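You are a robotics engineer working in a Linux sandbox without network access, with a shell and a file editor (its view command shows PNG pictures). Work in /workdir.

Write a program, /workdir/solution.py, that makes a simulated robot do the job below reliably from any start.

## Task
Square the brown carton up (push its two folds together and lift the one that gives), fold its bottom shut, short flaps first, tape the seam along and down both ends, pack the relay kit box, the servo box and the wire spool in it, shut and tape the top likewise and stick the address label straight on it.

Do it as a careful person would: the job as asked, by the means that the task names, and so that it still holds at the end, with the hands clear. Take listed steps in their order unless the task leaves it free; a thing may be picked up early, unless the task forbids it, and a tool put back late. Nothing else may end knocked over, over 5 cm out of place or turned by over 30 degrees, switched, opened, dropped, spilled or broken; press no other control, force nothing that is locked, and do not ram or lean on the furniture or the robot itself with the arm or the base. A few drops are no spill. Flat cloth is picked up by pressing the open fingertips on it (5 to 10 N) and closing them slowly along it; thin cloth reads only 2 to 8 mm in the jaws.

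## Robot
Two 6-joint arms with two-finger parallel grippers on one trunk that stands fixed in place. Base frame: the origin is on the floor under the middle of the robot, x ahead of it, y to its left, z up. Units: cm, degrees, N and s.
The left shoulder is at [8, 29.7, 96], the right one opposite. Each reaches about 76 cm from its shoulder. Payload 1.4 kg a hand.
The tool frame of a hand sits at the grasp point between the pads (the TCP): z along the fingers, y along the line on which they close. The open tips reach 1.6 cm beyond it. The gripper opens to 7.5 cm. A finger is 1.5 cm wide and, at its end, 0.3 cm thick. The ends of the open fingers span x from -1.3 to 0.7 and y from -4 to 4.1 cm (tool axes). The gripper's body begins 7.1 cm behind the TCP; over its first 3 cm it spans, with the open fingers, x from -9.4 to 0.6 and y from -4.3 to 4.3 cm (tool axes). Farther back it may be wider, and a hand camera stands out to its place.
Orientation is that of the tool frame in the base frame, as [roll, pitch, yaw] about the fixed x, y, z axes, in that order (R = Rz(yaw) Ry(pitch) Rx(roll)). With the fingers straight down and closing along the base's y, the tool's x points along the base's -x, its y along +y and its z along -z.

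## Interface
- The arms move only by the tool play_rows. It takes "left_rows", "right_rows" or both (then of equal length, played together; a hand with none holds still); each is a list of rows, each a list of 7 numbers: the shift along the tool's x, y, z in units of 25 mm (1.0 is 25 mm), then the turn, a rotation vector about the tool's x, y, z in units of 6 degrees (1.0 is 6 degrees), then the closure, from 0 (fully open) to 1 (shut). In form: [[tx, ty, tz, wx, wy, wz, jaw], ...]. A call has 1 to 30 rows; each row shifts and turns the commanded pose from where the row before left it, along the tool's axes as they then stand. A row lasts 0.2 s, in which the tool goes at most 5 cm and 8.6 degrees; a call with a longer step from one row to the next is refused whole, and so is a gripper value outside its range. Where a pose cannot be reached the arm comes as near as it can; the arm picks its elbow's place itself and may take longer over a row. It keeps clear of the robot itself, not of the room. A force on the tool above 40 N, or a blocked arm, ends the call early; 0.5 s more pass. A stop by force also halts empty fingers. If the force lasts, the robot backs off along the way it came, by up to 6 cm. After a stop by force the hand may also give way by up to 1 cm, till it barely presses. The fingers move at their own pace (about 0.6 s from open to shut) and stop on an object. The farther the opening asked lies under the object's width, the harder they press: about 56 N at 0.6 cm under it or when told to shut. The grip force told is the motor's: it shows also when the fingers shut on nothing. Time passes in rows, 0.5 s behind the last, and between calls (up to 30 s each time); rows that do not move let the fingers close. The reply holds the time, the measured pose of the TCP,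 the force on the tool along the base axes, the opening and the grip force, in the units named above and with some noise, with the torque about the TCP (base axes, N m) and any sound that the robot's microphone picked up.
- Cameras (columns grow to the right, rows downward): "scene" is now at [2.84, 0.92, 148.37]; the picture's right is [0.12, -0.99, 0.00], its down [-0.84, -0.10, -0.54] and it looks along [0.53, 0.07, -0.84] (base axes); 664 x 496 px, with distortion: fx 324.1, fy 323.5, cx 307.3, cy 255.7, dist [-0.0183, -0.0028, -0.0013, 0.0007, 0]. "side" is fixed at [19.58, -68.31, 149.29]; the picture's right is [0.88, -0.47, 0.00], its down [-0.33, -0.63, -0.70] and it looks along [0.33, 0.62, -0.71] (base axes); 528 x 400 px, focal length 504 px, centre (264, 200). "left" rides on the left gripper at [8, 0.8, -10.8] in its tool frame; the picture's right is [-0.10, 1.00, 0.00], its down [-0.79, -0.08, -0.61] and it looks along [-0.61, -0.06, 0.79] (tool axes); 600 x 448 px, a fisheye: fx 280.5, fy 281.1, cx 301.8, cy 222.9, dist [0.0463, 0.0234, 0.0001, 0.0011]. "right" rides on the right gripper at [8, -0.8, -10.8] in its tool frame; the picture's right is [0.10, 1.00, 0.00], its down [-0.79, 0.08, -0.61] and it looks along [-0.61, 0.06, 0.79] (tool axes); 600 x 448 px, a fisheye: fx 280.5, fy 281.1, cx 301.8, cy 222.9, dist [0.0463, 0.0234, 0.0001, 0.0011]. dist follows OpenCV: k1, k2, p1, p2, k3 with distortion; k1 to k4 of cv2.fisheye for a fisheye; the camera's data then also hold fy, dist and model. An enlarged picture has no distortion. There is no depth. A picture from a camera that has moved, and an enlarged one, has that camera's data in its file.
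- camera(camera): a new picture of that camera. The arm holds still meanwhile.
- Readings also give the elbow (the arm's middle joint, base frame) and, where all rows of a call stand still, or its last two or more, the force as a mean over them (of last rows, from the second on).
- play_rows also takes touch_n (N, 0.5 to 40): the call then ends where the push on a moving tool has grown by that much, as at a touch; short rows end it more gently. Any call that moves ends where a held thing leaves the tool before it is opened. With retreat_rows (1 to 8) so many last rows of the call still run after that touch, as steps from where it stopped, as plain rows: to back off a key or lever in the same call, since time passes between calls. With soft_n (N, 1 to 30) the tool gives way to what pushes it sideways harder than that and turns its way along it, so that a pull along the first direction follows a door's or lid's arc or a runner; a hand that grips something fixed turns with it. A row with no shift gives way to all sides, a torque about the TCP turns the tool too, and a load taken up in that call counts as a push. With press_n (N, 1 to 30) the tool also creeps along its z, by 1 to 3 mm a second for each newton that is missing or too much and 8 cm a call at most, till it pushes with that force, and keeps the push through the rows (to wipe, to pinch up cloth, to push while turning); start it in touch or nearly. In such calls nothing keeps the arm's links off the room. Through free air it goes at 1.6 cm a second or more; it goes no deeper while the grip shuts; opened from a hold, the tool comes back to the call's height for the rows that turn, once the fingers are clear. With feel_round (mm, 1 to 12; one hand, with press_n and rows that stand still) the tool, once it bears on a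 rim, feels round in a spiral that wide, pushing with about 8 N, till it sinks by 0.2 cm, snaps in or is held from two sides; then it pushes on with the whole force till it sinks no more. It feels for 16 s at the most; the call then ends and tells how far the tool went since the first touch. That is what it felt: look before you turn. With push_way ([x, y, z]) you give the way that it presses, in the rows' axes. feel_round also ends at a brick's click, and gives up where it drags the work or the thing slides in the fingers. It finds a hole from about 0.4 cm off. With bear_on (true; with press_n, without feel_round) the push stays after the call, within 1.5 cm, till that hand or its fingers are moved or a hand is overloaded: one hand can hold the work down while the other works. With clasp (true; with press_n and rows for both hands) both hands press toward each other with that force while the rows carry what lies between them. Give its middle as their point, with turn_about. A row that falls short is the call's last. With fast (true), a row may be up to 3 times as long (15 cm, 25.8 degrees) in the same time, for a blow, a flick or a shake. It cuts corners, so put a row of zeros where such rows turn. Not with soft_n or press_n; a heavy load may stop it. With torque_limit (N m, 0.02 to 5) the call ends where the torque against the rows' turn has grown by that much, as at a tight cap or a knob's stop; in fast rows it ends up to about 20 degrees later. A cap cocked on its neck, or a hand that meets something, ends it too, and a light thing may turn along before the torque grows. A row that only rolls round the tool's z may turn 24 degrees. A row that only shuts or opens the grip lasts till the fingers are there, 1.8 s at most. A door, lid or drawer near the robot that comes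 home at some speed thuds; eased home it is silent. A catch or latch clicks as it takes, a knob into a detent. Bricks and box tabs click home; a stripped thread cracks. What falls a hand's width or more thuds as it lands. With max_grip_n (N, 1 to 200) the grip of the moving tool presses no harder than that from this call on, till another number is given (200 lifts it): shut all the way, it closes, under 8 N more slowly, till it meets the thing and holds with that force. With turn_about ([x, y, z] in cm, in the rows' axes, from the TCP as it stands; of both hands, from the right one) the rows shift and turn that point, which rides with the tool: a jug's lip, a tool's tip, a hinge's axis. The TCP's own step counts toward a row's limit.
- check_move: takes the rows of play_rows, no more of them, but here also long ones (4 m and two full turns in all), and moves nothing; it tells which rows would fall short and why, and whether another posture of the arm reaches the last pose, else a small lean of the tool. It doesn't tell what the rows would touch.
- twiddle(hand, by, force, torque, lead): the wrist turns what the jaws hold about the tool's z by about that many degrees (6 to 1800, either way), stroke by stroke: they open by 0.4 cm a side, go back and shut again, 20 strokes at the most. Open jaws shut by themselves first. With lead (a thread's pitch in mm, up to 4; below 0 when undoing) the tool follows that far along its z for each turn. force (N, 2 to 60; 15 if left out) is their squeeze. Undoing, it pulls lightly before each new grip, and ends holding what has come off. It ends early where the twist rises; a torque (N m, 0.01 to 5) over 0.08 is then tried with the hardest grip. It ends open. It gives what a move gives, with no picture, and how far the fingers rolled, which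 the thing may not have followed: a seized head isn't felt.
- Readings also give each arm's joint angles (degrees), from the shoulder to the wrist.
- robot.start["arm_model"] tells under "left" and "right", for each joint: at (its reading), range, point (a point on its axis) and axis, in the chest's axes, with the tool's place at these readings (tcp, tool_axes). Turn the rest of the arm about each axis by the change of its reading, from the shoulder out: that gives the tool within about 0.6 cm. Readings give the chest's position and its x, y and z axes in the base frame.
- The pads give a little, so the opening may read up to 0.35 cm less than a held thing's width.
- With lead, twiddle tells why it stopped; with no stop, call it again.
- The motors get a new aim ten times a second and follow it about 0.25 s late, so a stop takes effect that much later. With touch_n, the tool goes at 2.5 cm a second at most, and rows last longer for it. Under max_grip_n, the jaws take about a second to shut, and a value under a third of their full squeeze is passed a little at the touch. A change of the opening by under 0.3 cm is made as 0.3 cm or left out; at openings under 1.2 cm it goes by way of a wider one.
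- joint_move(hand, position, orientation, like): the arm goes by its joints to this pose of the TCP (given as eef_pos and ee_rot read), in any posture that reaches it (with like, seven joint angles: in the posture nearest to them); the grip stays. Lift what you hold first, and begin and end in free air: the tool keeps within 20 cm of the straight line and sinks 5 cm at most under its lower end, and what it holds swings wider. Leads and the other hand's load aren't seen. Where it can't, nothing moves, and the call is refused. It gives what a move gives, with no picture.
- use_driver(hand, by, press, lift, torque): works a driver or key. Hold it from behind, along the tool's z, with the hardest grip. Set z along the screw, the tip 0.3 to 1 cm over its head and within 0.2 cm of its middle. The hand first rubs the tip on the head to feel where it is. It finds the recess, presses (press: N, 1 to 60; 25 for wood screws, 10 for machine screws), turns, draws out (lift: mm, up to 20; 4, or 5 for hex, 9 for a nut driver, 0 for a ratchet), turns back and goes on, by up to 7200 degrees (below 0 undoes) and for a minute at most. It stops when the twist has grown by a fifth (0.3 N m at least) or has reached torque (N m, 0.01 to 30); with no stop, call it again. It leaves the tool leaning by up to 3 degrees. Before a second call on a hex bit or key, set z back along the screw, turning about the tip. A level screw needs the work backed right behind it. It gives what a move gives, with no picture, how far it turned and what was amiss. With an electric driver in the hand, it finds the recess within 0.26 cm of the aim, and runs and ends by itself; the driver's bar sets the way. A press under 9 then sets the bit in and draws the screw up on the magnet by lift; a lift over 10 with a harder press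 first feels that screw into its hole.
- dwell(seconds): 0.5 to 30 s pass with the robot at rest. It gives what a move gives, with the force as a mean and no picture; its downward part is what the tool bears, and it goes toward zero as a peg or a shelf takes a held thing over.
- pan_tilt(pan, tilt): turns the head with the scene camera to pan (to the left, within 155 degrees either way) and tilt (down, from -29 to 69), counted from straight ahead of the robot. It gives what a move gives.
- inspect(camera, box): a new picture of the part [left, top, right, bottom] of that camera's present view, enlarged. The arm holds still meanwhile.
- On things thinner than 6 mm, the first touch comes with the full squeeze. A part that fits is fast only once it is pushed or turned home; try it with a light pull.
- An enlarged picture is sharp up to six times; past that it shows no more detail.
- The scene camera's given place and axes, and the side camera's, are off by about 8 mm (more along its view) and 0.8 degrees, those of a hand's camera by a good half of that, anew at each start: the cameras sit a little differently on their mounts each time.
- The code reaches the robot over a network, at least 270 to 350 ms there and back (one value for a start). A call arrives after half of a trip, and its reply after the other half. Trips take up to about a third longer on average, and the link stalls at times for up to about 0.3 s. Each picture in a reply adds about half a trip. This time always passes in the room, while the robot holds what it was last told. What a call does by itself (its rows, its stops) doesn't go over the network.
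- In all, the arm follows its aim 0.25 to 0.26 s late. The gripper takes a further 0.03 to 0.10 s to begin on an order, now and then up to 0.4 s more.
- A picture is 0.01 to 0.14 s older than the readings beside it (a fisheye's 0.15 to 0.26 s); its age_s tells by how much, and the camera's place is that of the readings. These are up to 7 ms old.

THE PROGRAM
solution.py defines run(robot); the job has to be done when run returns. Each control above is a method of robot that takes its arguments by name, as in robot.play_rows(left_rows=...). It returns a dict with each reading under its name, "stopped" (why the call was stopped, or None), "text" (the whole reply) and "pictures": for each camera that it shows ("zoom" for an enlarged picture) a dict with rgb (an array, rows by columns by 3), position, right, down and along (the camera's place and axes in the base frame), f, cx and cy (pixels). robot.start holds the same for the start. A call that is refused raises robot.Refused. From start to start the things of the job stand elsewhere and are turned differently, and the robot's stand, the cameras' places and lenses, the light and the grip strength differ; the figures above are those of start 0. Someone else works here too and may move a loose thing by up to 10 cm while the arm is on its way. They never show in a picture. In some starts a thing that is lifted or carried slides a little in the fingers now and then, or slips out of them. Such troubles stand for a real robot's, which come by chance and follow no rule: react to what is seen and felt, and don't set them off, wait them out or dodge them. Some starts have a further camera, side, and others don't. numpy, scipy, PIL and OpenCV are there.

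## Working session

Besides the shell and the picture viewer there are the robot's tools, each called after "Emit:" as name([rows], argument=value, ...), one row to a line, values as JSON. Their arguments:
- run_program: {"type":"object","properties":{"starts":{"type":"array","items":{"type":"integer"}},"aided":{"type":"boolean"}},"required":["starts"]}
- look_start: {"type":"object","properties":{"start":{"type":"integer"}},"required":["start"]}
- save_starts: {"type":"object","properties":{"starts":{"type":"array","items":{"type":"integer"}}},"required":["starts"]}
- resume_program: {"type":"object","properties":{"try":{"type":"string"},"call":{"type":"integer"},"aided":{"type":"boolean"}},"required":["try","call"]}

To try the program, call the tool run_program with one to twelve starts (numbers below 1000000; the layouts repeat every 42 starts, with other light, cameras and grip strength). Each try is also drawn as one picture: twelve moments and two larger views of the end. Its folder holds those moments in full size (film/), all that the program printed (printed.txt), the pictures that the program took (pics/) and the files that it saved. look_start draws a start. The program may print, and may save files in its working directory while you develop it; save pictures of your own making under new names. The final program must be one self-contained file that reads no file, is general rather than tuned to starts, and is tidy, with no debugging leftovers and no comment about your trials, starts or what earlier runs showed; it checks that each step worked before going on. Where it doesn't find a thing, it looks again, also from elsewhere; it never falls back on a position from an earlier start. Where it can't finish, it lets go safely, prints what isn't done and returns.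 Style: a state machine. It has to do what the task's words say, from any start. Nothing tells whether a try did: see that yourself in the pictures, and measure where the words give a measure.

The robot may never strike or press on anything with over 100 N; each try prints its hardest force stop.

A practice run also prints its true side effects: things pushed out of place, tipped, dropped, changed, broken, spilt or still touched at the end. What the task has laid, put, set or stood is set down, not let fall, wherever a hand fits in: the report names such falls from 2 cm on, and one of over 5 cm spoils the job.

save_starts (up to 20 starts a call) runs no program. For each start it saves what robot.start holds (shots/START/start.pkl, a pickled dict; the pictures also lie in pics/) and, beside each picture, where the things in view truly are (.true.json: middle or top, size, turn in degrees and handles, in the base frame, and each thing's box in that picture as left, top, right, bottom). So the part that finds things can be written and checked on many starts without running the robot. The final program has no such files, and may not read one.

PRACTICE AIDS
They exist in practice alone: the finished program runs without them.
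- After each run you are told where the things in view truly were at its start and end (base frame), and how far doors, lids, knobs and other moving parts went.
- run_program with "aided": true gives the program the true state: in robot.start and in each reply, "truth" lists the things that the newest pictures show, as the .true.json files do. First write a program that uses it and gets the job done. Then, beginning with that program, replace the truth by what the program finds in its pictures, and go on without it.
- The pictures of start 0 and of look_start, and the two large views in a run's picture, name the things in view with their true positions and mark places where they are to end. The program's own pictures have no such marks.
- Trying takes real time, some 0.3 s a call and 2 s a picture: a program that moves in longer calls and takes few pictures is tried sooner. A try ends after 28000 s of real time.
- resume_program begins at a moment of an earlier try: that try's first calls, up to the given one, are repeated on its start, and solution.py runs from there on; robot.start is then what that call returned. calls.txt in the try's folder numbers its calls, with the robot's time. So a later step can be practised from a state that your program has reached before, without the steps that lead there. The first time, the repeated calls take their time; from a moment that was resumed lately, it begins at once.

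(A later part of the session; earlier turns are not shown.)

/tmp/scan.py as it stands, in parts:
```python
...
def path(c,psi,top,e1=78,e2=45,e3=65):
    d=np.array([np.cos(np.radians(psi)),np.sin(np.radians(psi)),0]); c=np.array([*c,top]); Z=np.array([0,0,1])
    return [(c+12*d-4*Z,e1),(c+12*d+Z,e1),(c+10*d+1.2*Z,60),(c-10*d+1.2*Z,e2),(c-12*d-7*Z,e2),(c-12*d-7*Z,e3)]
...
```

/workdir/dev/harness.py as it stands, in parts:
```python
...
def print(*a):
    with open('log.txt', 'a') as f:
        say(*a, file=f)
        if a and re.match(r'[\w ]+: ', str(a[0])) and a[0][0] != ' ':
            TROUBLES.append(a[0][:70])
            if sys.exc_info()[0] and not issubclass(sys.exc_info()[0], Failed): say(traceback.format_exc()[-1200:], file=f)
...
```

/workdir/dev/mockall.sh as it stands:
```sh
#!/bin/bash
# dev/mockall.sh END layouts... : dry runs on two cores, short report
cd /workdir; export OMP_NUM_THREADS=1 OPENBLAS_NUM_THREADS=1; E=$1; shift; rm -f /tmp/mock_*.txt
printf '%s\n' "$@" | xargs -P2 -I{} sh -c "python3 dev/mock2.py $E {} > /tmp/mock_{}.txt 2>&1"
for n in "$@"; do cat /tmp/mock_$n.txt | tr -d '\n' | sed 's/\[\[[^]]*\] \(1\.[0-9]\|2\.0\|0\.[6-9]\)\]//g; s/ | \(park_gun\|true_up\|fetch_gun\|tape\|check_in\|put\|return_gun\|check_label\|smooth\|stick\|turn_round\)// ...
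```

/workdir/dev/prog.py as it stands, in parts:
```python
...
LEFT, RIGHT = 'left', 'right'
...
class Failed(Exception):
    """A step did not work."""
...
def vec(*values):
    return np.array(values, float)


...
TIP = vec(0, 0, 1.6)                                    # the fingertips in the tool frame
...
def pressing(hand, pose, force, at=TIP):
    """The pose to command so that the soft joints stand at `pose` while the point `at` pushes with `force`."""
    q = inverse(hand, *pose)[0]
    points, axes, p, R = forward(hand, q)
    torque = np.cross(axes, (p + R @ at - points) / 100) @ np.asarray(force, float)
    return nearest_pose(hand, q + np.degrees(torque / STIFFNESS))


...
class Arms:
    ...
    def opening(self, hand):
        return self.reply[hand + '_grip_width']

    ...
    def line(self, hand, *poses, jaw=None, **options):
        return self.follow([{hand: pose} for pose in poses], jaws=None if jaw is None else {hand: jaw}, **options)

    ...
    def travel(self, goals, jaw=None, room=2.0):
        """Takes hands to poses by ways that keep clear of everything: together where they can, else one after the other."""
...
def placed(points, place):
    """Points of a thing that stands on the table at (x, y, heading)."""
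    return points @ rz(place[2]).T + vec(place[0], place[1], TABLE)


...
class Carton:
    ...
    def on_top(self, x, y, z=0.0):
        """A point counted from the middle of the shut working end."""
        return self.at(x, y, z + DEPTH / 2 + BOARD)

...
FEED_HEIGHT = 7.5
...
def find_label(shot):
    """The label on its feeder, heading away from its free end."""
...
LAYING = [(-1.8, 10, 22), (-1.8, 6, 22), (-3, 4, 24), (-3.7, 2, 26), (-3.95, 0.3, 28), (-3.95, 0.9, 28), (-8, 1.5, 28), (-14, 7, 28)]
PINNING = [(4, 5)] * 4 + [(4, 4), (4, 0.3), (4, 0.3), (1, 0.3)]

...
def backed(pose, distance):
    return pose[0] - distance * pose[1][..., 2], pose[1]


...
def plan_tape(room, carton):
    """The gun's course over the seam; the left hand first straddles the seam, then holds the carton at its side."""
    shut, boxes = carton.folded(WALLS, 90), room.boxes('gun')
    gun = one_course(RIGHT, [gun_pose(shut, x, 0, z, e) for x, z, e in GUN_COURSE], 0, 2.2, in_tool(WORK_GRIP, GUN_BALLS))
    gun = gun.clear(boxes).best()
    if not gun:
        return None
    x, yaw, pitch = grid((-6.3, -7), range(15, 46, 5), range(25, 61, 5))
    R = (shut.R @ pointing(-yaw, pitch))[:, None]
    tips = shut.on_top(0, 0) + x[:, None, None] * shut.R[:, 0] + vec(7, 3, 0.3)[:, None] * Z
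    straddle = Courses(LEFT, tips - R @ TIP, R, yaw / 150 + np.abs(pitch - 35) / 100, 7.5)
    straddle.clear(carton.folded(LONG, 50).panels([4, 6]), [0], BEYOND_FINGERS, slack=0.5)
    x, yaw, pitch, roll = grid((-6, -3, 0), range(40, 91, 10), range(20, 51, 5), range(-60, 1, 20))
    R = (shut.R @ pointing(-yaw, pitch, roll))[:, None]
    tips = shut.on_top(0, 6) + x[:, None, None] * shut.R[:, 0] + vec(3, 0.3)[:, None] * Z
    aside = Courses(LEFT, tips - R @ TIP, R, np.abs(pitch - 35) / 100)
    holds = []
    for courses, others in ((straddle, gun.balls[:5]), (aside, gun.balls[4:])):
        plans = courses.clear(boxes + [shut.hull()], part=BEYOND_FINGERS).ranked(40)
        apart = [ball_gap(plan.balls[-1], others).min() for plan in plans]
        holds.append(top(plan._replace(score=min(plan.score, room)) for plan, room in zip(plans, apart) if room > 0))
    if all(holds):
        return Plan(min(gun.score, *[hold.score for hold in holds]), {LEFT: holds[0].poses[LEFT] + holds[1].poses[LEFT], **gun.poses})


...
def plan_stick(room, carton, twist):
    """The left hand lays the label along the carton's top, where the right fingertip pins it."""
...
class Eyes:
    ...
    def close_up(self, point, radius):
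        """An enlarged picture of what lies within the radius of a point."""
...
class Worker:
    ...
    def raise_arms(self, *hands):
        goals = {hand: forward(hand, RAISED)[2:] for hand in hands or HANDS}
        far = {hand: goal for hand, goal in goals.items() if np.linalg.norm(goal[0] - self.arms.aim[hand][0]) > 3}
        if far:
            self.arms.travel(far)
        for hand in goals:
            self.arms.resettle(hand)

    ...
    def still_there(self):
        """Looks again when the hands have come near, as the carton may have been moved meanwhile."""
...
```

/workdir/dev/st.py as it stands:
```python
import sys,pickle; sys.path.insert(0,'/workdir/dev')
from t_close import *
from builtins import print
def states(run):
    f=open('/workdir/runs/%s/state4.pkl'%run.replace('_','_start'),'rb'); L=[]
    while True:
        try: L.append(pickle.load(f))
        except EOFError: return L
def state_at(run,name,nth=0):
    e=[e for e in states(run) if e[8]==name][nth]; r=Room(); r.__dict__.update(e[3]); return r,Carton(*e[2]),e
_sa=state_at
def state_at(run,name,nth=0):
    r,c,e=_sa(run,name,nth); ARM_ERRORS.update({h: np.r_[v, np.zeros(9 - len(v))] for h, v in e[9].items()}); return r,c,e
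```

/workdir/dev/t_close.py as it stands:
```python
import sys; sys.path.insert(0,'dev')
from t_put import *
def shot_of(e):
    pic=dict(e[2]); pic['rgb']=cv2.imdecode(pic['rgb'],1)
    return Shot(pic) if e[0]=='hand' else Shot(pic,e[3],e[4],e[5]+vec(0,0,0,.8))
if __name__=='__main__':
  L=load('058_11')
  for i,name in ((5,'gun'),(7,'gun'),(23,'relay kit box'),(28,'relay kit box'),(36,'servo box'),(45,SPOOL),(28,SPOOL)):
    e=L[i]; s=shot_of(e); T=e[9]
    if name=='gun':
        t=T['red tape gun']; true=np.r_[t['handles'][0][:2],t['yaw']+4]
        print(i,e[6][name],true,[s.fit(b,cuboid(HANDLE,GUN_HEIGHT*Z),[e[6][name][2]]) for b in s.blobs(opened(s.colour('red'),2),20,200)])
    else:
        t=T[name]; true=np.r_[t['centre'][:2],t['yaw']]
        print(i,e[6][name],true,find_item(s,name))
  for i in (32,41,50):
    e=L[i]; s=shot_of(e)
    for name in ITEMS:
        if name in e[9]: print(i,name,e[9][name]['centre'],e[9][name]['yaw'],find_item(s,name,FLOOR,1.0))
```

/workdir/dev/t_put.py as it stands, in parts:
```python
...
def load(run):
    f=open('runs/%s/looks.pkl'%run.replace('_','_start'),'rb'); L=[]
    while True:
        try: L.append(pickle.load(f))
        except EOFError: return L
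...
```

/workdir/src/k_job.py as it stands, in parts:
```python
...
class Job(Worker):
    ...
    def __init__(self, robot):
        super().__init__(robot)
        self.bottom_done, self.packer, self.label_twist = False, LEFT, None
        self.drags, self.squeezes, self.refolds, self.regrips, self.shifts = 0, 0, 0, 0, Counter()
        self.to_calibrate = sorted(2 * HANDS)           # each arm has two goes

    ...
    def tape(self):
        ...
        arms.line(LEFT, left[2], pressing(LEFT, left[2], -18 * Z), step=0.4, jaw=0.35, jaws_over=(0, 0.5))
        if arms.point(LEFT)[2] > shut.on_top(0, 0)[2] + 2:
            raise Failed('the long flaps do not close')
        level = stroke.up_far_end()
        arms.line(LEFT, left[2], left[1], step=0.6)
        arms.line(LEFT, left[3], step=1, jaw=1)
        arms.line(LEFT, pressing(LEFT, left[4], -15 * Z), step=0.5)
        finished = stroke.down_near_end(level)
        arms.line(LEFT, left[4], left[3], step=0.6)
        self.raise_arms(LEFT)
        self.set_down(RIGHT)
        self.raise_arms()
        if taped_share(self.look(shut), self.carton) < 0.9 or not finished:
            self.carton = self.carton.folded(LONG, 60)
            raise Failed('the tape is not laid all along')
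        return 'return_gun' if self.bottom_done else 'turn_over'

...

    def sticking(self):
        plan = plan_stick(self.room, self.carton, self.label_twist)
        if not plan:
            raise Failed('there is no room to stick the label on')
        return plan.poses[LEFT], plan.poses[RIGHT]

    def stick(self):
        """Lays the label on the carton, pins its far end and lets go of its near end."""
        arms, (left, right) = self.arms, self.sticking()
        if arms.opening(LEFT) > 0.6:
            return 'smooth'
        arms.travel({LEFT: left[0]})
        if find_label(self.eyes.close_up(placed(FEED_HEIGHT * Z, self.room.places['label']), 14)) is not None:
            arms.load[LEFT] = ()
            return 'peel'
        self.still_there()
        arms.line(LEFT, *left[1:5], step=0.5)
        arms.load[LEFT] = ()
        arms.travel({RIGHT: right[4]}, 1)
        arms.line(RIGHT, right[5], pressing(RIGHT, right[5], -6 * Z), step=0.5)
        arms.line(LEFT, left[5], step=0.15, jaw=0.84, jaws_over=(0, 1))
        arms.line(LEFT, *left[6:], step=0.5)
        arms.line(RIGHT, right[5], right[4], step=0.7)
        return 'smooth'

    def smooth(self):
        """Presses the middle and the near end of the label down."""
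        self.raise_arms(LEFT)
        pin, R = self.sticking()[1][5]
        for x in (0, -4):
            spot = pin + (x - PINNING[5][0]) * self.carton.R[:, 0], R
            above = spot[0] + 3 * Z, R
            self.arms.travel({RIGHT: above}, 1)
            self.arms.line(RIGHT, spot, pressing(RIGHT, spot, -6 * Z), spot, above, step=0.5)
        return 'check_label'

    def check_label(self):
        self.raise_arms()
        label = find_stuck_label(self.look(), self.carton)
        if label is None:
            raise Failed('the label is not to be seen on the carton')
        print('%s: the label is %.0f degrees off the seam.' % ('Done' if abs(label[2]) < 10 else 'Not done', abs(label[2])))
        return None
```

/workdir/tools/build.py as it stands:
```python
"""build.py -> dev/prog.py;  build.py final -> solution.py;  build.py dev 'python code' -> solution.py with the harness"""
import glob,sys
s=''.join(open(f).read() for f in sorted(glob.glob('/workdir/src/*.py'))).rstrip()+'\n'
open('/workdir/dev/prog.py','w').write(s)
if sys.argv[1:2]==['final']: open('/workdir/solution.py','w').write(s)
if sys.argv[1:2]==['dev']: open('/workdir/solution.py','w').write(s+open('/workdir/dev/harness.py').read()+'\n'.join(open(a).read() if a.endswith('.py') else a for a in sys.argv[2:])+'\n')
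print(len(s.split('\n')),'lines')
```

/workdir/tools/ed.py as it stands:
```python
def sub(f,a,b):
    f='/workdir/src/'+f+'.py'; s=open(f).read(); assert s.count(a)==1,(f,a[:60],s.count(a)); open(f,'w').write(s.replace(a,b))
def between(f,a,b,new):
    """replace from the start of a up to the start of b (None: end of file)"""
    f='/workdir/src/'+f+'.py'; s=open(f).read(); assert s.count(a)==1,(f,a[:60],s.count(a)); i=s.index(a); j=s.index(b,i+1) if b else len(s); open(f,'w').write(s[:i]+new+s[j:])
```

```bash
cd /workdir; ls runs/073_start38; python3 - <<'E'
import re
t=open('runs/073_start38/text.txt').read()
print(len(t)); 
L=t.split('\n')
print(len(L))
for l in L[:3]: print(l[:600])
E
cat dev/harness.py
```

```text
calls.txt
film
film.png
log.txt
looks.pkl
pics
printed.txt
solution.py
state4.pkl
tape.txt
text.txt
76093
455
@1 play_rows {} l m[ 29.   17.  101.4] aim[ 29.   17.  101.4] F[0.7 0.1 0.8] w7.5 r m[32.5 -8.2 95.6] aim[32.5 -8.2 95.6] F[0.1 0.7 0.3] w7.5 
@2 play_rows {} l m[ 42.6  30.1 139.7] aim[ 42.6  30.  140.1] F[-1.3 -1.  -5.1] w7.5 r m[ 42.5 -29.9 139.7] aim[ 42.6 -30.  140.1] F[1.1 1.  4. ] w7.5 
@3 pan_tilt {'pan': 0.0, 'tilt': 57.0} l m[ 42.6  30.1 139.7] aim[ 42.6  30.  140.1] F[-1.4 -1.  -4.6] w7.5 r m[ 42.5 -29.9 139.7] aim[ 42.6 -30.  140.1] F[1.8 0.8 3.7] w7.5 


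# ================================================================ DEV HARNESS (not part of the final program)
import os, glob, pickle, copyreg, time, traceback
np.set_printoptions(precision=1, suppress=True, linewidth=200, legacy='1.25')
def startno():
    m = re.search(r'start(\d+)', os.getcwd()); return int(m.group(1)) if m else 0
def sig(r): return np.r_[r['time_s'] / 5, r['left_eef_pos'], r['right_eef_pos'], r['left_grip_width'], r['right_grip_width']]
def dump(c): return c and (c.place, c.tilt, c.corner, c.flaps, c.contents)
def show(c): return '%s t%d c%.0f f%s' % (c.place, c.tilt, c.corner, c.flaps.round().astype(int))
def in_hand(job, r):
    for h, v in job.held.items():
        t = next((t for t in r.get('truth') or [] if v.name in t['name'] and 'centre' in t), None)
        if t:
            p, R = as_true(h, (np.array(r[h + '_eef_pos']), Rotation.from_euler('xyz', r[h + '_ee_rot'], degrees=True).as_matrix()), ARM_ERRORS[h])
            yield '%s%s g%.0f' % (v.name[:3], v.grip.R @ (R.T @ (np.array(t['centre']) - p)) + v.grip.at, r[h + '_grip_force'])
class Spy:
    def __init__(s, robot): s.robot, s.start, s.Refused, s.n, s.truth, s.fresh, s.heard = robot, robot.start, robot.Refused, 0, {}, {}, []
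    def __getattr__(s, name):
        def call(**k):
            s.n += 1; r = getattr(s.robot, name)(**k)
            if 'left_eef_pos' in r:
                with open('text.txt', 'a') as f: say('@%d %s' % (s.n, name), {a: b for a, b in k.items() if 'rows' not in a}, *['%s m%s aim%s F%s w%.1f' % (h[0], np.array(r[h + '_eef_pos']), s.job.arms.aim[h][0], np.array(r[h + '_force']), r[h + '_grip_width']) for h in HANDS], r['stopped'] or '', *re.findall('heard:.*', r['text']), *in_hand(s.job, r), file=f)
            if r.get('pictures'):
                s.fresh = {t['name']: t for t in r.get('truth') or []}; s.truth.update(s.fresh)
                for kind, pic in r['pictures'].items(): s.job.log(kind, pic)
            if r.get('stopped') and 'touch' not in r['stopped'] and 'as was asked' not in r['stopped']: print('  STOP@%d' % s.n, r['stopped'][:110])
            if 'out of reach' in r['text'] or 'would meet' in r['text']: print('  SHORT@%d' % s.n, [l for l in r['text'].split('\n') if 'reach' in l or 'meet' in l][0][:230], [np.round(r[h + '_joint angles']) for h in HANDS])
            s.heard += [l[7:] for l in r['text'].split('\n') if l.startswith('heard')]
            return r
        return call
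NAMES = ['brown carton' + (' %s wall' % w if w != 'front' else '') for w in ('front', 'right', 'back', 'left')] + \
        ['brown carton %s %s flap' % (w, e) for e in ('bottom', 'top') for w in ('front', 'right', 'back', 'left')]
def true_carton(T, expected, flipped):
    have = [k for k in range(12) if NAMES[k] in T and 'centre' in T[NAMES[k]]]
    if len(have) < 2: return None
    P = np.array([T[NAMES[k]]['centre'] for k in have]); old = expected.other_end().flaps if flipped else expected.flaps
    fl = [T[NAMES[k]]['now'] if k in have else None for k in range(4, 12)]
    fl = [f if f is not None else (fl[(k + 2) % 4 + k // 4 * 4] or old[k]) for k, f in enumerate(fl)]
    cs = [180 - T[n]['now'] if 'back' in n else T[n]['now'] for n in NAMES[1:4] if n in T]
    corner = cs[0] if cs else expected.corner
    best = None
    for tilt in (0, 90, -90, 180):
        M = Carton(vec(0, 0, 0), tilt, corner, fl).middles[have]; a, b = M - M.mean(0), P - P.mean(0)
        h = np.degrees(np.arctan2((a[:, 0] * b[:, 1] - a[:, 1] * b[:, 0]).sum(), (a[:, :2] * b[:, :2]).sum()))
        t = P.mean(0) - rz(h) @ M.mean(0); e = np.abs(M @ rz(h).T + [t[0], t[1], 0] - P).mean()
        if best is None or e < best[0]: best = (e, Carton(vec(t[0], t[1], h), tilt, corner, fl))
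    c = best[1].other_end() if flipped else best[1]
    if best[0] > .3: print('   (truth misfit %.1f)' % best[0])
    if c.tilt == 0: return c.facing(expected.place[2])
    if c.tilt == -expected.tilt: c = Carton(c.place + vec(0, 0, 180), -c.tilt, c.corner, c.flaps[[2, 3, 0, 1, 6, 7, 4, 5]])
    return c.but(place=vec(*c.place[:2], expected.place[2] + wrap(c.place[2] - expected.place[2])))
class DevJob(Job):
    def log(s, kind, pic):
        pic = dict(pic); pic['rgb'] = cv2.imencode('.jpg', pic['rgb'], [1, 95])[1]
        with open('looks.pkl', 'ab') as f:
            pickle.dump(('hand' if kind in HANDS else kind, s.machine.state, pic, s.eyes.mount, s.eyes.grey, np.vstack([s.arms.balls(h) for h in HANDS]), dict(s.room.places),
                         {h: s.arms.pose(h) for h in HANDS}, dump(s.carton), s.robot.fresh, dict(n=s.robot.n, cam=kind, aim=dict(s.arms.aim), opening={h: s.arms.opening(h) for h in HANDS}, bottom_done=s.bottom_done,
                         held={h: (v.name, tuple(v.grip), v.place) for h, v in s.held.items()}, read={h: s.arms.reading(h) for h in HANDS}, errors=dict(ARM_ERRORS), hand_mounts=dict(s.eyes.hand_mounts))), f)
    def calibrate(s):
        r = Job.calibrate(s); print('  errors', *[np.r_[ARM_ERRORS[h], s.eyes.hand_mounts[h]] for h in HANDS]); return r
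    def look(s, *guesses, **k):
        before = s.carton
        shot = Job.look(s, *guesses, **k)
        t = true_carton(s.robot.fresh, s.carton, s.bottom_done)
        if VERBOSE and np.abs(before.points - s.carton.points).max() > .6: print('  see', show(s.carton), 'off', s.carton.place - before.place)
        if t is not None and np.abs(t.points - s.carton.points)[:4].max() > .8: print('  TRUE', show(t), 'seen', show(s.carton))
        elif t is not None and np.abs(t.flaps - s.carton.flaps)[:4].max() > 4: print('  true flaps', t.flaps[:4].round().astype(int))
        if s.carton.contents or s.machine.state == 'check_in': print('  in', *['%s%s' % (n[:3], np.r_[(np.array(s.robot.fresh[n]['centre']) - s.carton.at(0, 0, -DEPTH / 2)) @ s.carton.R, wrap(s.robot.fresh[n]['yaw'] - s.carton.place[2], 180), s.robot.fresh[n].get('tilt', 0)]) for n in ITEMS if n in s.robot.fresh and np.linalg.norm(s.robot.fresh[n]['centre'] - s.carton.centre) < 12])
        return shot
    def close_look(s, hand, name):
        off = Job.close_look(s, hand, name); print('  close', name[:5], off[:2]); return off
    def bring(s, *a, **k):
        t = time.process_time(); p = Job.bring(s, *a, **k); print('  bring', s.carton.place, '%.1f cpu%.0f' % (p.score, time.process_time() - t)); return p
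    def save(s):
        s.arms.play({LEFT: [s.arms.aim[LEFT]]})
        d = {k: v for k, v in s.__dict__.items() if k not in ('robot', 'arms', 'eyes', 'room', 'carton', 'held', 'machine')}
        v = s.eyes.view
        with open('state4.pkl', 'ab') as f:
            pickle.dump((sig(s.arms.reply), d, dump(s.carton), s.room.__dict__, (s.arms.aim, s.arms.jaw, s.arms.load, s.arms.astray), (s.eyes.mount, s.eyes.grey, v and v.picture), s.robot.n,
                         {h: (v.name, tuple(v.grip), v.place) for h, v in s.held.items()}, s.machine.state, dict(ARM_ERRORS), s.eyes.hand_mounts), f)
    def restore(s):
        for f in sorted(glob.glob('/workdir/runs/*_start%d/state4.pkl' % startno()))[::-1]:
            with open(f, 'rb') as fh:
                while True:
                    try: e = pickle.load(fh)
                    except EOFError: break
                    if np.abs(e[0] - sig(s.robot.start)).max() < .5:
                        s.__dict__.update({k: v for k, v in e[1].items()}); s.carton = e[2] and Carton(*e[2]); s.room.__dict__.update(e[3])
                        s.arms.aim, s.arms.jaw, s.arms.load, s.arms.astray = e[4]; s.eyes.mount, s.eyes.grey, pic = e[5]; s.eyes.view = pic and s.eyes._shot(pic); s.robot.n = e[6]
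                        s.held = {h: Held(v[0], Grip(*v[1]), v[2]) for h, v in e[7].items()}; s.machine.state = e[8]
                        if len(e) > 9: ARM_ERRORS.update({h: np.r_[v, np.zeros(9 - len(v))] for h, v in e[9].items()}); s.eyes.hand_mounts = e[10]
                        return True
        print('NO SAVED STATE')
say = print
def print(*a):
    with open('log.txt', 'a') as f:
        say(*a, file=f)
        if a and re.match(r'[\w ]+: ', str(a[0])) and a[0][0] != ' ':
            TROUBLES.append(a[0][:70])
            if sys.exc_info()[0] and not issubclass(sys.exc_info()[0], Failed): say(traceback.format_exc()[-1200:], file=f)
import sys
TROUBLES = []
_go0, _sight0 = Stroke.go, Stroke.sight
def _go1(s, x, z, e, push=(0, 0), step=0.5):
    r = _go0(s, x, z, e, push, step)
    with open('tape.txt', 'a') as f: say('@%d go %.1f %.1f e%d %s sd%.1f m%s' % (s.arms.robot.n, x, z, e, vec(*push), s.side, (s.roller() - s.carton.on_top(0, 0)) @ s.carton.R), *re.findall('heard:(.*)', s.arms.reply['text']), file=f)
    return r
def _sight1(s): r = _sight0(s); print('  aside %.1f' % s.aside, r); return r
Stroke.go, Stroke.sight = _go1, _sight1
def LOG(what, value, shrink, arms, tips):
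    T = {t['name']: t for t in arms.reply.get('truth') or []}; w = T.get('brown carton right wall') or T.get('brown carton left wall')
    with open('sq.txt', 'a') as f: say(what, value, 'th', w and w['now'], 'shr %.1f' % shrink, 'L', arms.point(LEFT) - tips[LEFT], 'R', arms.point(RIGHT) - tips[RIGHT], 'F', np.array(arms.reply['right_force']), 'w', arms.opening(RIGHT), T.get('brown carton', {}).get('foot_top_z'), file=f)
def run(robot):
    spy = Spy(robot); spy.job = job = DevJob(spy); job.machine = m = Machine(job)
    if robot.start['time_s'] > 0: job.restore()
    RESUMED(job); t0 = time.time()
    stop = lambda: STOP_AT in (m.state, (m.state, job.bottom_done))
    try:
        while m.state and not stop() and sum(m.failures.values()) <= MAX_FAILS:
            job.save(); print('%s @%d t=%d' % (m.state, spy.n, job.arms.reply['time_s']), *Counter(' '.join(spy.heard).replace(',', '').split()).items()); spy.heard.clear()
            m.step()
    except Exception: print(traceback.format_exc()[-900:])
    job.save(); print('end %s @%d t=%d real=%d cpu=%d' % (m.state, spy.n, job.arms.reply['time_s'], time.time() - t0, time.process_time()), *spy.heard)
    say('end', m.state, job.bottom_done, TROUBLES[:4])
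    if QUIET: robot.pan_tilt(pan=150, tilt=-25)
VERBOSE, STOP_AT, MAX_FAILS, QUIET = True, 'never', 2.9, True
RESUMED = lambda job: None
```

```bash
cd /workdir; grep -E '^@(53[0-9]|54[0-5]) ' runs/073_start38/text.txt | cut -c1-260; echo; grep -E '^@(51[0-9]) ' runs/073_start38/text.txt | cut -c1-260; PYTHONPATH=dev python3 - <<'E'
from st import *
r,c,e=state_at('073_38','tape',1)
p=plan_tape(r,c)
print(p.score)
for k in (3,4):
    pos,R=p.poses[LEFT][k]; print(k,pos,(pos+R@TIP-c.on_top(0,0))@c.R, 'z',R[:,2]@c.R,'y',R[:,1]@c.R,'x',R[:,0]@c.R)
E
```

```text
@530 play_rows {} l m[46.8 -9.6 85.8] aim[46.5 -7.3 82. ] F[ 0.   0.6 16.4] w0.0 r m[ 25.5   3.5 103.7] aim[ 27.6   2.3 103.3] F[ 1.  -4.5 -7.4] w2.2  gun[9.1 1.3 0. ] g50
@531 play_rows {} l m[46.8 -9.6 85.8] aim[46.5 -7.3 82. ] F[ 0.5  0.6 14.7] w0.0 r m[ 25.3   3.3 110.6] aim[ 27.4   2.1 110.3] F[ 1.3 -1.5 -8.8] w2.2  gun[9.1 1.2 0.2] g50
@532 play_rows {} l m[47.  -9.7 88.3] aim[47.2 -9.5 88.7] F[ 0.5 -0.3 -7.7] w0.0 r m[ 25.3   3.2 110.6] aim[ 27.4   2.1 110.3] F[ 1.8 -0.8 -8.3] w2.2  gun[9.1 1.3 0.2] g50
@533 play_rows {} l m[ 42.7  29.8 141.6] aim[ 43.8  30.1 139.8] F[ 2.1 -0.3  3.5] w0.0 r m[ 25.3   3.2 110.6] aim[ 27.4   2.1 110.3] F[ 1.3  0.8 -6.6] w2.2  heard: thud, thud gun[9.  1.2 0.1] g50
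@534 play_rows {} l m[ 42.7  29.8 141.6] aim[ 43.8  30.1 139.8] F[ 1.1 -0.7  1.4] w0.0 r m[ 53.  -37.4 114.2] aim[ 39.3 -55.9  96.6] F[-1.1  0.5 -2.9] w2.2  gun[9.3 2.1 0.3] g50
@535 play_rows {} l m[ 42.7  29.8 141.6] aim[ 43.8  30.1 139.8] F[ 2.2 -0.5  0.8] w0.0 r m[ 37.7 -57.3  95.9] aim[ 39.3 -55.9  96.6] F[ 4.3 -9.2 -2.6] w2.2  gun[ 9.   1.8 -0.4] g50
@536 play_rows {} l m[ 42.7  29.8 141.6] aim[ 43.8  30.1 139.8] F[ 0.3 -1.  -0.1] w0.0 r m[ 37.8 -57.6  79.7] aim[ 39.4 -56.   80. ] F[-0.5  0.1 -1.2] w2.2  gun[ 9.5  1.6 -0.4] g50
@537 play_rows {} l m[ 42.7  29.9 141.6] aim[ 43.8  30.1 139.8] F[ 2.  -0.5  1.8] w0.0 r m[ 38.6 -57.5  77.4] aim[ 38.6 -56.3  76.5] F[-5.1  3.1  4.1] w2.2  gun[ 9.5  1.7 -0.1] g50
@538 play_rows {} l m[ 42.7  29.9 141.6] aim[ 43.8  30.1 139.8] F[ 1.7 -0.4  0.4] w0.0 r m[ 38.3 -57.6  77.1] aim[ 38.6 -56.3  76.5] F[-3.4  4.1  1.9] w6.0  gun[9.8 1.6 0.2] g0
@539 play_rows {} l m[ 42.7  29.9 141.6] aim[ 43.8  30.1 139.8] F[0.  0.8 0.4] w0.0 r m[ 36.3 -58.9  83.5] aim[ 36.6 -57.6  83.3] F[ 1.2 -0.2 -4.5] w6.0 
@540 play_rows {} l m[ 42.6  29.9 141.6] aim[ 43.8  30.1 139.8] F[ 0.9 -0.3  0.4] w0.0 r m[ 42.1 -29.5 141.5] aim[ 44.3 -29.8 140.3] F[-0.4 -1.9 -5.4] w6.0 
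@542 pan_tilt {'pan': 8.516905099981427, 'tilt': 49.90366913034486} l m[ 42.6  29.9 141.6] aim[ 43.8  30.1 139.8] F[ 0.1 -0.6 -0.9] w0.0 r m[ 42.1 -29.5 141.6] aim[ 44.3 -29.8 140.3] F[-1.6 -1.6 -4.9] w6.0 
@545 play_rows {} l m[ 42.6  29.9 141.6] aim[ 43.8  30.1 139.8] F[0.2 0.  0.3] w0.0 r m[ 42.1 -29.5 141.6] aim[ 44.3 -29.8 140.3] F[-0.2 -1.1 -3.3] w6.0 

@510 play_rows {} l m[47.5 -9.9 89.4] aim[47.2 -9.5 88.7] F[-9.9  5.3  0. ] w0.0 r m[ 43.6 -17.6 106.8] aim[ 43.6 -18.1 103.3] F[ 0.5 -1.8  4.8] w2.2  gun[ 8.9  1.6 -0.1] g50
@511 play_rows {} l m[46.4 -9.2 85.8] aim[46.5 -7.3 82. ] F[-3.3  7.5 17.7] w0.0 r m[ 43.6 -17.6 106.8] aim[ 43.6 -18.1 103.3] F[ 0.9 -0.2  4.4] w2.2  gun[ 8.8  1.6 -0.1] g50
@512 play_rows {} l m[46.4 -9.2 85.8] aim[46.5 -7.3 82. ] F[-2.4  7.7 17.9] w0.0 r m[ 39.6 -13.2 106.3] aim[ 39.9 -14.1 102.6] F[4.6 0.3 6.6] w2.2  heard: rip gun[8.8 1.7 0. ] g50
@513 play_rows {} l m[46.4 -9.2 85.7] aim[46.5 -7.3 82. ] F[-0.8  4.8 17.5] w0.0 r m[ 36.   -9.1 105.1] aim[ 36.7  -9.9 101.7] F[3.8 1.  5. ] w2.2  heard: rip gun[8.9 1.7 0. ] g50
@514 play_rows {} l m[46.4 -9.2 85.7] aim[46.5 -7.3 82. ] F[-0.1  4.3 17.2] w0.0 r m[ 32.6  -5.  102.9] aim[ 33.7  -5.6 100.7] F[ 0.  -1.1  5.1] w2.2  heard: rip gun[8.9 1.8 0.1] g50
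@515 play_rows {} l m[46.4 -9.2 85.7] aim[46.5 -7.3 82. ] F[-0.5  5.2 17.7] w0.0 r m[ 29.5  -1.3 100.4] aim[30.8 -1.4 99. ] F[ 0.3 -3.7  4.1] w2.2  heard: rip gun[ 9.   1.7 -0. ] g50
@516 play_rows {} l m[46.4 -9.2 85.7] aim[46.5 -7.3 82. ] F[-0.9  4.7 17. ] w0.0 r m[26.6  2.5 97.8] aim[28.1  2.4 96.8] F[ 0.8 -4.5  4.4] w2.2  heard: rip, rip gun[ 9.   1.6 -0.2] g50
@517 play_rows {} l m[46.4 -9.2 85.7] aim[46.5 -7.3 82. ] F[ 0.1  4.6 17.1] w0.0 r m[25.9  3.6 97.9] aim[27.4  3.2 96.7] F[ 1.6 -5.6  3.7] w2.2  heard: rip gun[ 8.9  1.6 -0.1] g50
@518 play_rows {} l m[46.4 -9.2 85.7] aim[46.5 -7.3 82. ] F[-0.5  4.1 17.9] w0.0 r m[25.5  3.9 97.9] aim[27.   3.5 96.7] F[ 1.2 -5.7  3.1] w2.2  gun[ 8.9  1.6 -0.2] g50
@519 play_rows {} l m[46.4 -9.2 85.7] aim[46.5 -7.3 82. ] F[ 0.5  4.6 17.6] w0.0 r m[25.   4.3 98. ] aim[26.5  3.8 96.7] F[ 1.5 -5.4  3.6] w2.2  gun[ 8.8  1.5 -0.1] g50Traceback (most recent call last):
  File "<stdin>", line 1, in <module>
  File "/workdir/dev/st.py", line 2, in <module>
    from t_close import *
  File "/workdir/dev/t_close.py", line 2, in <module>
    from t_put import *
  File "/workdir/dev/t_put.py", line 2, in <module>
    from prog import *
  File "/workdir/dev/prog.py", line 6, in <module>
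    import cv2
ModuleNotFoundError: No module named 'cv2'
```

```bash
cd /workdir; echo $PYTHONPATH; python3 tools/build.py; python3 - <<'E'
import sys; sys.path.insert(0,'dev')
from st import *
for run in ('073_38','073_0','073_1','073_2','073_21','073_23','073_25','073_34','073_36'):
  for n in (0,1):
    r,c,e=state_at(run,'tape',n)
    p=plan_tape(r,c)
    pos,R=p.poses[LEFT][4]; print(run,n,'%.1f'%p.score,(pos+R@TIP-c.on_top(0,0))@c.R, 'z',(R[:,2]@c.R).round(2)*100,'y',(R[:,1]@c.R).round(2)*100)
E
```

```text
2595 lines
073_38 0 1.9 [-6.   6.   0.3] z [ 63. -53. -57.] y [ -6.  70. -71.]
073_38 1 1.4 [0.  6.  0.3] z [ 63. -53. -57.] y [ -6.  70. -71.]
073_0 0 1.9 [-6.   6.   0.3] z [ 63. -53. -57.] y [ -6.  70. -71.]
073_0 1 1.8 [-6.   6.   0.3] z [ 41. -71. -57.] y [87. 50.  0.]
073_1 0 1.9 [-6.   6.   0.3] z [ 63. -53. -57.] y [ -6.  70. -71.]
073_1 1 1.7 [0.  6.  0.3] z [ 63. -53. -57.] y [ -6.  70. -71.]
073_2 0 1.0 [-6.   6.   0.3] z [ 63. -53. -57.] y [ -6.  70. -71.]
073_2 1 1.9 [0.  6.  0.3] z [ 63. -53. -57.] y [ 21.  82. -53.]
073_21 0 1.6 [-6.   6.   0.3] z [ 63. -53. -57.] y [ -6.  70. -71.]
073_21 1 1.1 [-6.   6.   0.3] z [ 63. -53. -57.] y [ -6.  70. -71.]
073_23 0 1.9 [-6.   6.   0.3] z [ 63. -53. -57.] y [ -6.  70. -71.]
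073_23 1 0.6 [0.  6.  0.3] z [ 63. -53. -57.] y [ -6.  70. -71.]
073_25 0 1.9 [-6.   6.   0.3] z [ 63. -53. -57.] y [ -6.  70. -71.]
073_25 1 1.5 [-6.   6.   0.3] z [ 63. -53. -57.] y [ -6.  70. -71.]
073_34 0 1.9 [-6.   6.   0.3] z [ 63. -53. -57.] y [ -6.  70. -71.]
073_34 1 1.3 [-6.   6.   0.3] z [ 28. -77. -57.] y [ 30.  64. -71.]
073_36 0 1.9 [-6.   6.   0.3] z [ 63. -53. -57.] y [ -6.  70. -71.]
073_36 1 1.9 [-6.   6.   0.3] z [ 28. -77. -57.] y [94. 34.  0.]
```

```bash
cd /workdir; cat src/i_eyes.py; grep -n "stick @\|smooth @\|check_label @\|^end" runs/073_start{0,21,3}/log.txt; tail -22 runs/073_start0/calls.txt | cut -c1-150; grep -n "def best_pair" -A22 src/g_room.py; grep -n "def find_stuck_label" -A18 src/*.py
```

```text
class Eyes:
    """Takes pictures with the head camera and the hand cameras."""

    def __init__(self, robot, arms):
        self.robot, self.arms = robot, arms
        self.mount, self.grey, self.view = np.zeros(6), None, None
        self.hand_mounts = dict.fromkeys(HANDS, np.zeros(6))

    def _shot(self, picture):
        balls = np.vstack([self.arms.balls(hand) for hand in HANDS])
        return Shot(picture, self.mount, self.grey, balls + vec(0, 0, 0, 0.8))

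    def turn_head(self, pan, tilt):
        self.robot.pan_tilt(pan=float(pan), tilt=float(np.clip(tilt, 30, 68)))
        self.view = self._shot(self.robot.camera(camera='scene')['pictures']['scene'])
        self.grey = self.view.grey
        return self.view

    def calibrate(self):
        """Looks round, finds how the camera sits on its mount and returns the pictures."""
        shots = [self.turn_head(pan, tilt) for pan, tilt in ((0, 57), (0, 36), (32, 62), (-32, 62))]
        self.mount = find_mount(shots, shots[0].free)
        return [shot.mounted(self.mount) for shot in shots]

    def close_up(self, point, radius):
        """An enlarged picture of what lies within the radius of a point."""
        way = unit(point - self.view.origin)
        if way @ self.view.axes[2] < cos(16):
            self.turn_head(heading(way), np.degrees(np.arcsin(-way[2])))
        middle, half = self.view.pixels(point), radius * self.view.scale(point) * vec(1.33, 1)
        box = np.clip([middle - half, middle + half], 0, (self.view.width, self.view.height))
        return self._shot(self.robot.inspect(camera='scene', box=[int(v) for v in box.ravel()])['pictures']['zoom'])

    def from_hand(self, hand):
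        shot = Shot(self.robot.camera(camera=hand)['pictures'][hand], self.hand_mounts[hand])
        return shot.carried(self.arms.reading(hand), self.arms.pose(hand))


runs/073_start0/log.txt:111:stick @590 t=1621
runs/073_start0/log.txt:112:smooth @602 t=1653
runs/073_start0/log.txt:113:check_label @608 t=1670
runs/073_start0/log.txt:116:end None @611 t=1677 real=2140 cpu=146
runs/073_start21/log.txt:114:stick @787 t=1959
runs/073_start21/log.txt:115:smooth @798 t=1987
runs/073_start21/log.txt:116:check_label @809 t=2011
runs/073_start21/log.txt:119:end None @817 t=2025 real=9284 cpu=182
runs/073_start3/log.txt:116:stick @619 t=1674
runs/073_start3/log.txt:117:smooth @634 t=1709
runs/073_start3/log.txt:118:check_label @644 t=1730
runs/073_start3/log.txt:121:end None @649 t=1740 real=7018 cpu=159
591 1625.2 s play_rows
592 1625.6 s inspect
593 1627.7 s pan_tilt
594 1628.1 s camera
595 1628.7 s inspect
596 1635.3 s play_rows
597 1639.6 s play_rows
598 1642.5 s play_rows
599 1644.2 s play_rows
600 1650.3 s play_rows
601 1652.6 s play_rows
602 1653.7 s play_rows
603 1658.6 s play_rows
604 1659.9 s play_rows
605 1664.0 s play_rows
606 1665.3 s play_rows
607 1669.3 s play_rows
608 1670.4 s play_rows
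609 1675.2 s play_rows
610 1675.6 s inspect
611 1677.3 s play_rows
612 1680.7 s pan_tilt
96:def best_pair(first, second, count, goal=None):
97-    """The best two courses that keep the hands apart when they are played together."""
98-    ones = first.ranked(count)
99-    twos = second.ranked(count) if ones else []
100-    best = None
101-    for a, b in sorted(((a, b) for a in ones for b in twos), key=lambda two: -two[0].score - two[1].score)[:200]:
102-        apart = ball_gap(a.balls, b.balls).min() - 0.5
103-        score = min(a.score, b.score, apart)
104-        if apart > 0 and (best is None or score > best.score):
105-            best = Plan(score, {**a.poses, **b.poses}, goal=goal)
106-            if score < apart:
107-                break
108-    return best
109-
110-
src/e_fit.py:125:def find_stuck_label(shot, carton):
src/e_fit.py-126-    """The label's place (x, y, heading) on the carton's top, in the carton's axes."""
src/e_fit.py-127-    level = carton.on_top(0, 0)[2]
src/e_fit.py-128-    radius = 0.45 * shot.scale(carton.centre)
src/e_fit.py-129-    paper = shot.outline([carton.hull()]) & (shot.red - shot.blue < 0.22) & (shot.light > -0.3)
src/e_fit.py-130-    fits = [shot.fit(blob, cuboid(LABEL, (level - TABLE) * Z), range(0, 180, 15))
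src/e_fit.py-131-            for blob in shot.blobs(opened(closed(paper, radius), 2 * radius), 60, 120, level)]
src/e_fit.py-132-    place = best_of(fits, 0.5)
src/e_fit.py-133-    return None if place is None else np.r_[(place - carton.place)[:2] @ carton.R[:2, :2], wrap(place[2] - carton.place[2], 180)]
src/e_fit.py-134-
src/e_fit.py-135-
src/e_fit.py-136-def find_carton(shot, like):
src/e_fit.py-137-    """The two likeliest ways in which a carton, with its flaps as they were, stands in a wide picture."""
src/e_fit.py-138-    fit, guesses = CartonFit(shot, like.centre), []
src/e_fit.py-139-    stances = [(tilt, like.corner) for tilt in {0, 90, like.tilt}] if like.corner > 30 else []
src/e_fit.py-140-    if like.flaps.max() < 30:
src/e_fit.py-141-        stances += [(90, 2), (90, 55), (0, 60)]
src/e_fit.py-142-    for blob in shot.blobs(opened(shot.colour('card') | shot.colour('tape'), 2), 220, 3000)[:3]:
src/e_fit.py-143-        middle = shot.ground((blob.min(0) + blob.max(0)) / 2, TABLE + 6)
```

```bash
cd /workdir; cp -r src /tmp/src_073; PYTHONPATH=tools:$PYTHONPATH python3 - <<'E'
from ed import *
between('k_job','    def sticking(self):','    def check_label(self):','''    def stick(self):
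        """Lays the label on the carton, pins its far end and lets go of its near end."""
        arms = self.arms
        if self.pin and arms.opening(LEFT) > 0.6:
            return 'smooth'
        plan = plan_stick(self.room, self.carton, self.label_twist)
        if not plan:
            raise Failed('there is no room to stick the label on')
        left, right = plan.poses[LEFT], plan.poses[RIGHT]
        arms.travel({LEFT: left[0]})
        if find_label(self.eyes.close_up(placed(FEED_HEIGHT * Z, self.room.places['label']), 14)) is not None:
            arms.load[LEFT] = ()
            return 'peel'
        self.still_there()
        arms.line(LEFT, *left[1:5], step=0.5)
        self.pin, arms.load[LEFT] = right[5], ()
        arms.travel({RIGHT: right[4]}, 1)
        arms.line(RIGHT, self.pin, pressing(RIGHT, self.pin, -6 * Z), step=0.5)
        arms.line(LEFT, left[5], step=0.15, jaw=0.84, jaws_over=(0, 1))
        arms.line(LEFT, left[6], step=0.5)
        arms.line(LEFT, left[7], step=2)
        arms.line(RIGHT, self.pin, right[4], step=1)
        return 'smooth'

    def smooth(self):
        """Presses the middle and the near end of the label down."""
        pin, R = self.pin
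        for x in (0, -4):
            spot = pin + (x - PINNING[5][0]) * self.carton.R[:, 0], R
            above = spot[0] + 2.5 * Z, R
            self.arms.travel({RIGHT: above}, 1)
            self.arms.line(RIGHT, spot, pressing(RIGHT, spot, -6 * Z), spot, above, step=0.9)
        return 'check_label'

''')
sub('k_job',"self.bottom_done, self.packer, self.label_twist = False, LEFT, None","self.bottom_done, self.packer, self.label_twist, self.pin = False, LEFT, None, None")
sub('h_tools',"(4, 0.3), (4, 0.3), (1, 0.3)]","(4, 0.3), (4, 0.3), (-4, 0.3)]")
sub('h_tools',"tips = shut.on_top(0, 6) + x[:, None, None] * shut.R[:, 0] + vec(3, 0.3)[:, None] * Z","tips = shut.on_top(0, 5.4) + x[:, None, None] * shut.R[:, 0] + vec(3, 0.3)[:, None] * Z")
sub('k_job',"        arms.line(LEFT, left[4], left[3], step=0.6)\n        self.raise_arms(LEFT)","        arms.line(LEFT, left[4], backed(left[4], 5), step=0.6)\n        self.raise_arms(LEFT)")
E
sed -n '/def between/,/^$/p' tools/ed.py; python3 tools/build.py; sed -n '/def stick/,/def check_label/p' src/k_job.py | tail -8;  python3 - <<'E'
import sys; sys.path.insert(0,'dev')
from st import *
for run in ('073_38','073_0','073_1','073_2','073_21','073_23','073_25','073_34','073_36','073_39','073_41','073_3'):
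  s=[]
  for n in (0,1):
    r,c,e=state_at(run,'tape',n)
    p=plan_tape(r,c)
    s.append(p and round(p.score,1))
  try:
    r,c,e=state_at(run,'stick',0)
    p=plan_stick(r,c,e[1]['label_twist']); s.append(p and round(p.score,1))
  except IndexError: pass
  print(run,s)
E
```

```text
def between(f,a,b,new):
    """replace from the start of a up to the start of b (None: end of file)"""
    f='/workdir/src/'+f+'.py'; s=open(f).read(); assert s.count(a)==1,(f,a[:60],s.count(a)); i=s.index(a); j=s.index(b,i+1) if b else len(s); open(f,'w').write(s[:i]+new+s[j:])
2593 lines
        for x in (0, -4):
            spot = pin + (x - PINNING[5][0]) * self.carton.R[:, 0], R
            above = spot[0] + 2.5 * Z, R
            self.arms.travel({RIGHT: above}, 1)
            self.arms.line(RIGHT, spot, pressing(RIGHT, spot, -6 * Z), spot, above, step=0.9)
        return 'check_label'

    def check_label(self):
073_38 [1.9, 1.4]
073_0 [1.9, 1.8, 1.6]
073_1 [1.9, 1.7, 1.4]
073_2 [1.0, 1.9, 1.4]
073_21 [1.6, 1.1, 1.6]
073_23 [1.9, 0.6, 1.4]
073_25 [1.9, 1.5, 1.5]
073_34 [1.9, 1.3, 1.5]
073_36 [1.9, 1.9, 1.5]
073_39 [1.0, 1.5, 1.5]
073_41 [1.9, 1.6, 1.7]
073_3 [1.9, 1.3, 1.6]
```

```bash
cd /workdir; PYTHONPATH=tools:$PYTHONPATH python3 - <<'E'
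from ed import *
sub('k_job',"arms.line(LEFT, left[4], backed(left[4], 5), step=0.6)","arms.line(LEFT, left[4], backed(left[4], 2.5), backed(left[3], 2.5), step=0.6)")
E
python3 tools/build.py dev 'MAX_FAILS=30'; time dev/mockall.sh never 9 27 16 20; cat dev/layouts.py; cat src/g_room.py
```

```text
2593 lines
9,sq (11s),sq,up,S,L [[ 50 3 -37.] -0.3] (17s),L [[ 50 3 -37.] -0.3],L FAILED Failed('there is no room to work on the carton') t=367 cpu=158
27,sq,sq,up [[ 44 15 -65.] 0.5],S,L [[ 53 6 -26.] -0.3] (18s),L [[ 53 6 -26.] -0.3] (8s),L FAILED Failed('there is no room to work on the carton') t=367 cpu=159
16,sq,up,S,L,L,L,T,up,p [[ 41 -12 -137.] 0.5],p,p,p,p,p,S,L,L,L,peel OK t=1180 cpu=28
20,sq (26s),sq,up,S,L (7s),L,L,T,up,p,shift,p [[ 38 -9 -126.] 0.5],p,p,p,p,p,S,L,L,L,peel OK t=1250 cpu=64
"""rooms for offline planning"""
import sys; sys.path[:0]=['/workdir/dev']
from prog import *
import lay,surv
np.set_printoptions(precision=2,suppress=True,linewidth=170,legacy='1.25')
def real(s):
    import glob,pickle
    for f in sorted(glob.glob('/workdir/runs/*_start*/state4.pkl'))[::-1]:
        if int(f.split('start')[1].split('/')[0])%42!=s: continue
        with open(f,'rb') as fh:
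            try: e=[pickle.load(fh) for _ in range(2)][1]
            except EOFError: continue
        if e[8] in ('square_up','park_gun','calibrate') and e[2][2]==2 and e[6]<16:
            r=Room(); r.__dict__.update(e[3]); return r,Carton(*e[2])
def layout(s):
    if real(s): return real(s)
    T=lay.things(s)
    if s in surv.S: T={**surv.truth(s),**T}
    r=Room()
    for n in ITEMS: r.places[n]=vec(*T[n]['centre'][:2],T[n]['yaw'])
    t=T['address label']; r.places['label']=vec(*t['centre'][:2],t['yaw']+90)
    t=T['brown carton inside']; h=t['yaw']; c=np.array(t['top'])+rz(h)@vec(7.5,4.5,0); flat=Carton(vec(c[0],c[1],h),90,2)
    th={9:40,27:40,21:-42}.get(s,0)
    n=rz(th)@X; d=min((flat.points.reshape(-1,3)@n).min()-2,min(r.places[k][:2]@n[:2] for k in ITEMS)-5); r.edge=vec(*(d*n)[:2],th)
    t=T.get('red tape gun')
    if t: g=np.array(t['centre'])-rz(t['yaw']+4)@vec(9.5,1.15,0); r.places['gun']=vec(g[0],g[1],t['yaw']+4)
    else:
        g=flat.centre+rz(th)@vec(-4,-32,0); r.places['gun']=vec(g[0],g[1],th+12)
    import pickle; G=pickle.load(open('/workdir/dev/guns.pkl','rb'))
    if s in G: r.places['gun']=G[s]
    l=d*n+rz(th)@vec(41,flat.centre@rz(th)@Y-10,0); r.places['leaflet']=vec(l[0],l[1],th)
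    y=max((rz(-th)@vec(*p[:2],0))[1] for p in r.places.values())+14; y=max(y,(rz(-th)@vec(15,43,0))[1],(rz(-th)@vec(-15,43,0))[1]); w=rz(th)@vec(40,y,0); r.places['wall']=vec(w[0],w[1],th)
    return r,flat
# ---------------------------------------------------------------- what stands where

SOLIDS = {                                              # centre, half sizes and corner radius, in a thing's own axes
    **{name: [(half[2] * Z, half, half[0] * (name == SPOOL))] for name, (_, half) in ITEMS.items()},
    'label': [((3.4, 0, 3.8), (5.1, 6, 3.8), 0), ((0, 0, 3.8), (5.7, 3.8, 3.8), 0)],
    'gun': [((0, 0, 2.5), (6.3, 1.1, 2.5), 0), ((12.9, 1.45, 3), (5.3, 5.3, 3), 5.3), ((19.5, -2.3, 2.9), (5, 3.6, 2.9), 1)],
    'leaflet': [((11 + 1.2 * k, 0, 2.2 + 4.4 * k), (11 - 0.4 * k, 22, 2.3), 0) for k in range(6)],
    'wall': [((0, 20, 30), (150, 20, 80), 0)],
}


class Room:
    """The places (x, y, heading) of the things, and of the table's near edge, heading across the table."""

    def __init__(self):
        self.places, self.edge = {}, None

    def boxes(self, *without):
        """The table, followed by the things on it."""
        return [Box([50, 0, TABLE - 20], [200, 200, 20])] + [box for name in self.places if name not in without for box in self.solids(name)]

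    def solids(self, name):
        place = self.places[name]
        return [Box(placed(np.array(centre, float), place), half, rz(place[2]), corner) for centre, half, corner in SOLIDS[name]]

    def on_table(self, points):
        return (points - vec(*self.edge[:2], TABLE)) @ rz(self.edge[2])[:, 0]

    def footing(self, carton):
        """How far the middles of the panels that the carton rests on lie inside the table's edge."""
        return self.on_table(carton.feet()).min()

    def room_round(self, carton):
        """How far the carton keeps from the things, the robot and the table's edge."""
        return min(gap(np.insert(carton.frame(), 3, 0, axis=-1), self.boxes()[1:] + [PLATE]), self.footing(carton) + 0.5)

    def lets_through(self, course):
        need = min(0.8, self.room_round(course[0]) - 0.3)
        return all(self.room_round(carton) > need for carton in course[1:])


class Courses:
    """Candidate courses of poses (candidate, step) for one hand, with the room (cm) that the tightest pose of each leaves.

    Six degrees of a joint's play count as a centimetre."""

    def __init__(self, hand, p, R, cost=0.0, opening=0.0, load=()):
        self.hand, self.opening, self.load = hand, opening, load
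        self.p = np.broadcast_to(p, np.broadcast_shapes(p.shape, R.shape[:-1]))
        self.R = np.broadcast_to(R, self.p.shape + (3,))
        self.q, spare = inverse(hand, self.p, self.R)
        self.room = np.minimum(spare, 84 - np.abs(self.q[..., 4] - 90)).min(-1) / 6
        self.cost, self.checks = cost + 0 * self.room, []
        self.clear([PLATE])

    def clear(self, boxes, steps=slice(None), part=slice(None), weight=1.0, slack=0.0):
        """Asks that a part of the arm keeps clear of the boxes at some steps."""
        self.checks.append((boxes, steps, part, weight, slack))
        return self

    def ranked(self, count=1, enough=2.0):
        """The best courses; the checks are made lazily, most promising courses first."""
        hope = np.minimum(self.room, enough) - self.cost
        order = [k for k in np.argsort(-hope) if self.room[k] > 0]
        found = []
        for first in range(0, len(order), 60):
            some = order[first:first + 60]
            if len(found) == count and found[-1].score >= hope[some[0]]:
                break
            balls, room = arm_balls(self.hand, self.q[some], self.opening, self.load), self.room[some]
            for boxes, steps, part, weight, slack in self.checks:
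                alive = room > 0
                if alive.any():
                    room[alive] = np.minimum(room[alive], weight * (gap(balls[alive][:, steps, part], boxes).min(-1) + slack))
            alive = room > 0
            if alive.any():
                room[alive] = np.minimum(room[alive], 2 * body_gap(self.hand, self.q[some][alive], self.opening).min(-1) + 0.4)
            found += [Plan(min(r, enough) - self.cost[k], {self.hand: list(zip(self.p[k], self.R[k]))}, b, k)
                      for k, r, b in zip(some, room, balls) if r > 0]
            found = sorted(found, key=lambda plan: -plan.score)[:count]
        return found

    def best(self, enough=2.0):
        return (self.ranked(1, enough) or [None])[0]


Plan = namedtuple('Plan', 'score poses balls number goal', defaults=(None,) * 3)     # poses: a course for each hand
FINGERS, BEYOND_TIPS, BEYOND_FINGERS = slice(TIP_BALLS, FINGER_BALLS), slice(TIP_BALLS, None), slice(FINGER_BALLS, None)


def top(plans, goal=None):
    best = max((plan for plan in plans if plan), key=lambda plan: plan.score, default=None)
    return best._replace(goal=goal) if best and goal else best


def best_pair(first, second, count, goal=None):
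    """The best two courses that keep the hands apart when they are played together."""
    ones = first.ranked(count)
    twos = second.ranked(count) if ones else []
    best = None
    for a, b in sorted(((a, b) for a in ones for b in twos), key=lambda two: -two[0].score - two[1].score)[:200]:
        apart = ball_gap(a.balls, b.balls).min() - 0.5
        score = min(a.score, b.score, apart)
        if apart > 0 and (best is None or score > best.score):
            best = Plan(score, {**a.poses, **b.poses}, goal=goal)
            if score < apart:
                break
    return best


real	3m48.324s
user	6m50.764s
sys	0m3.643s
```

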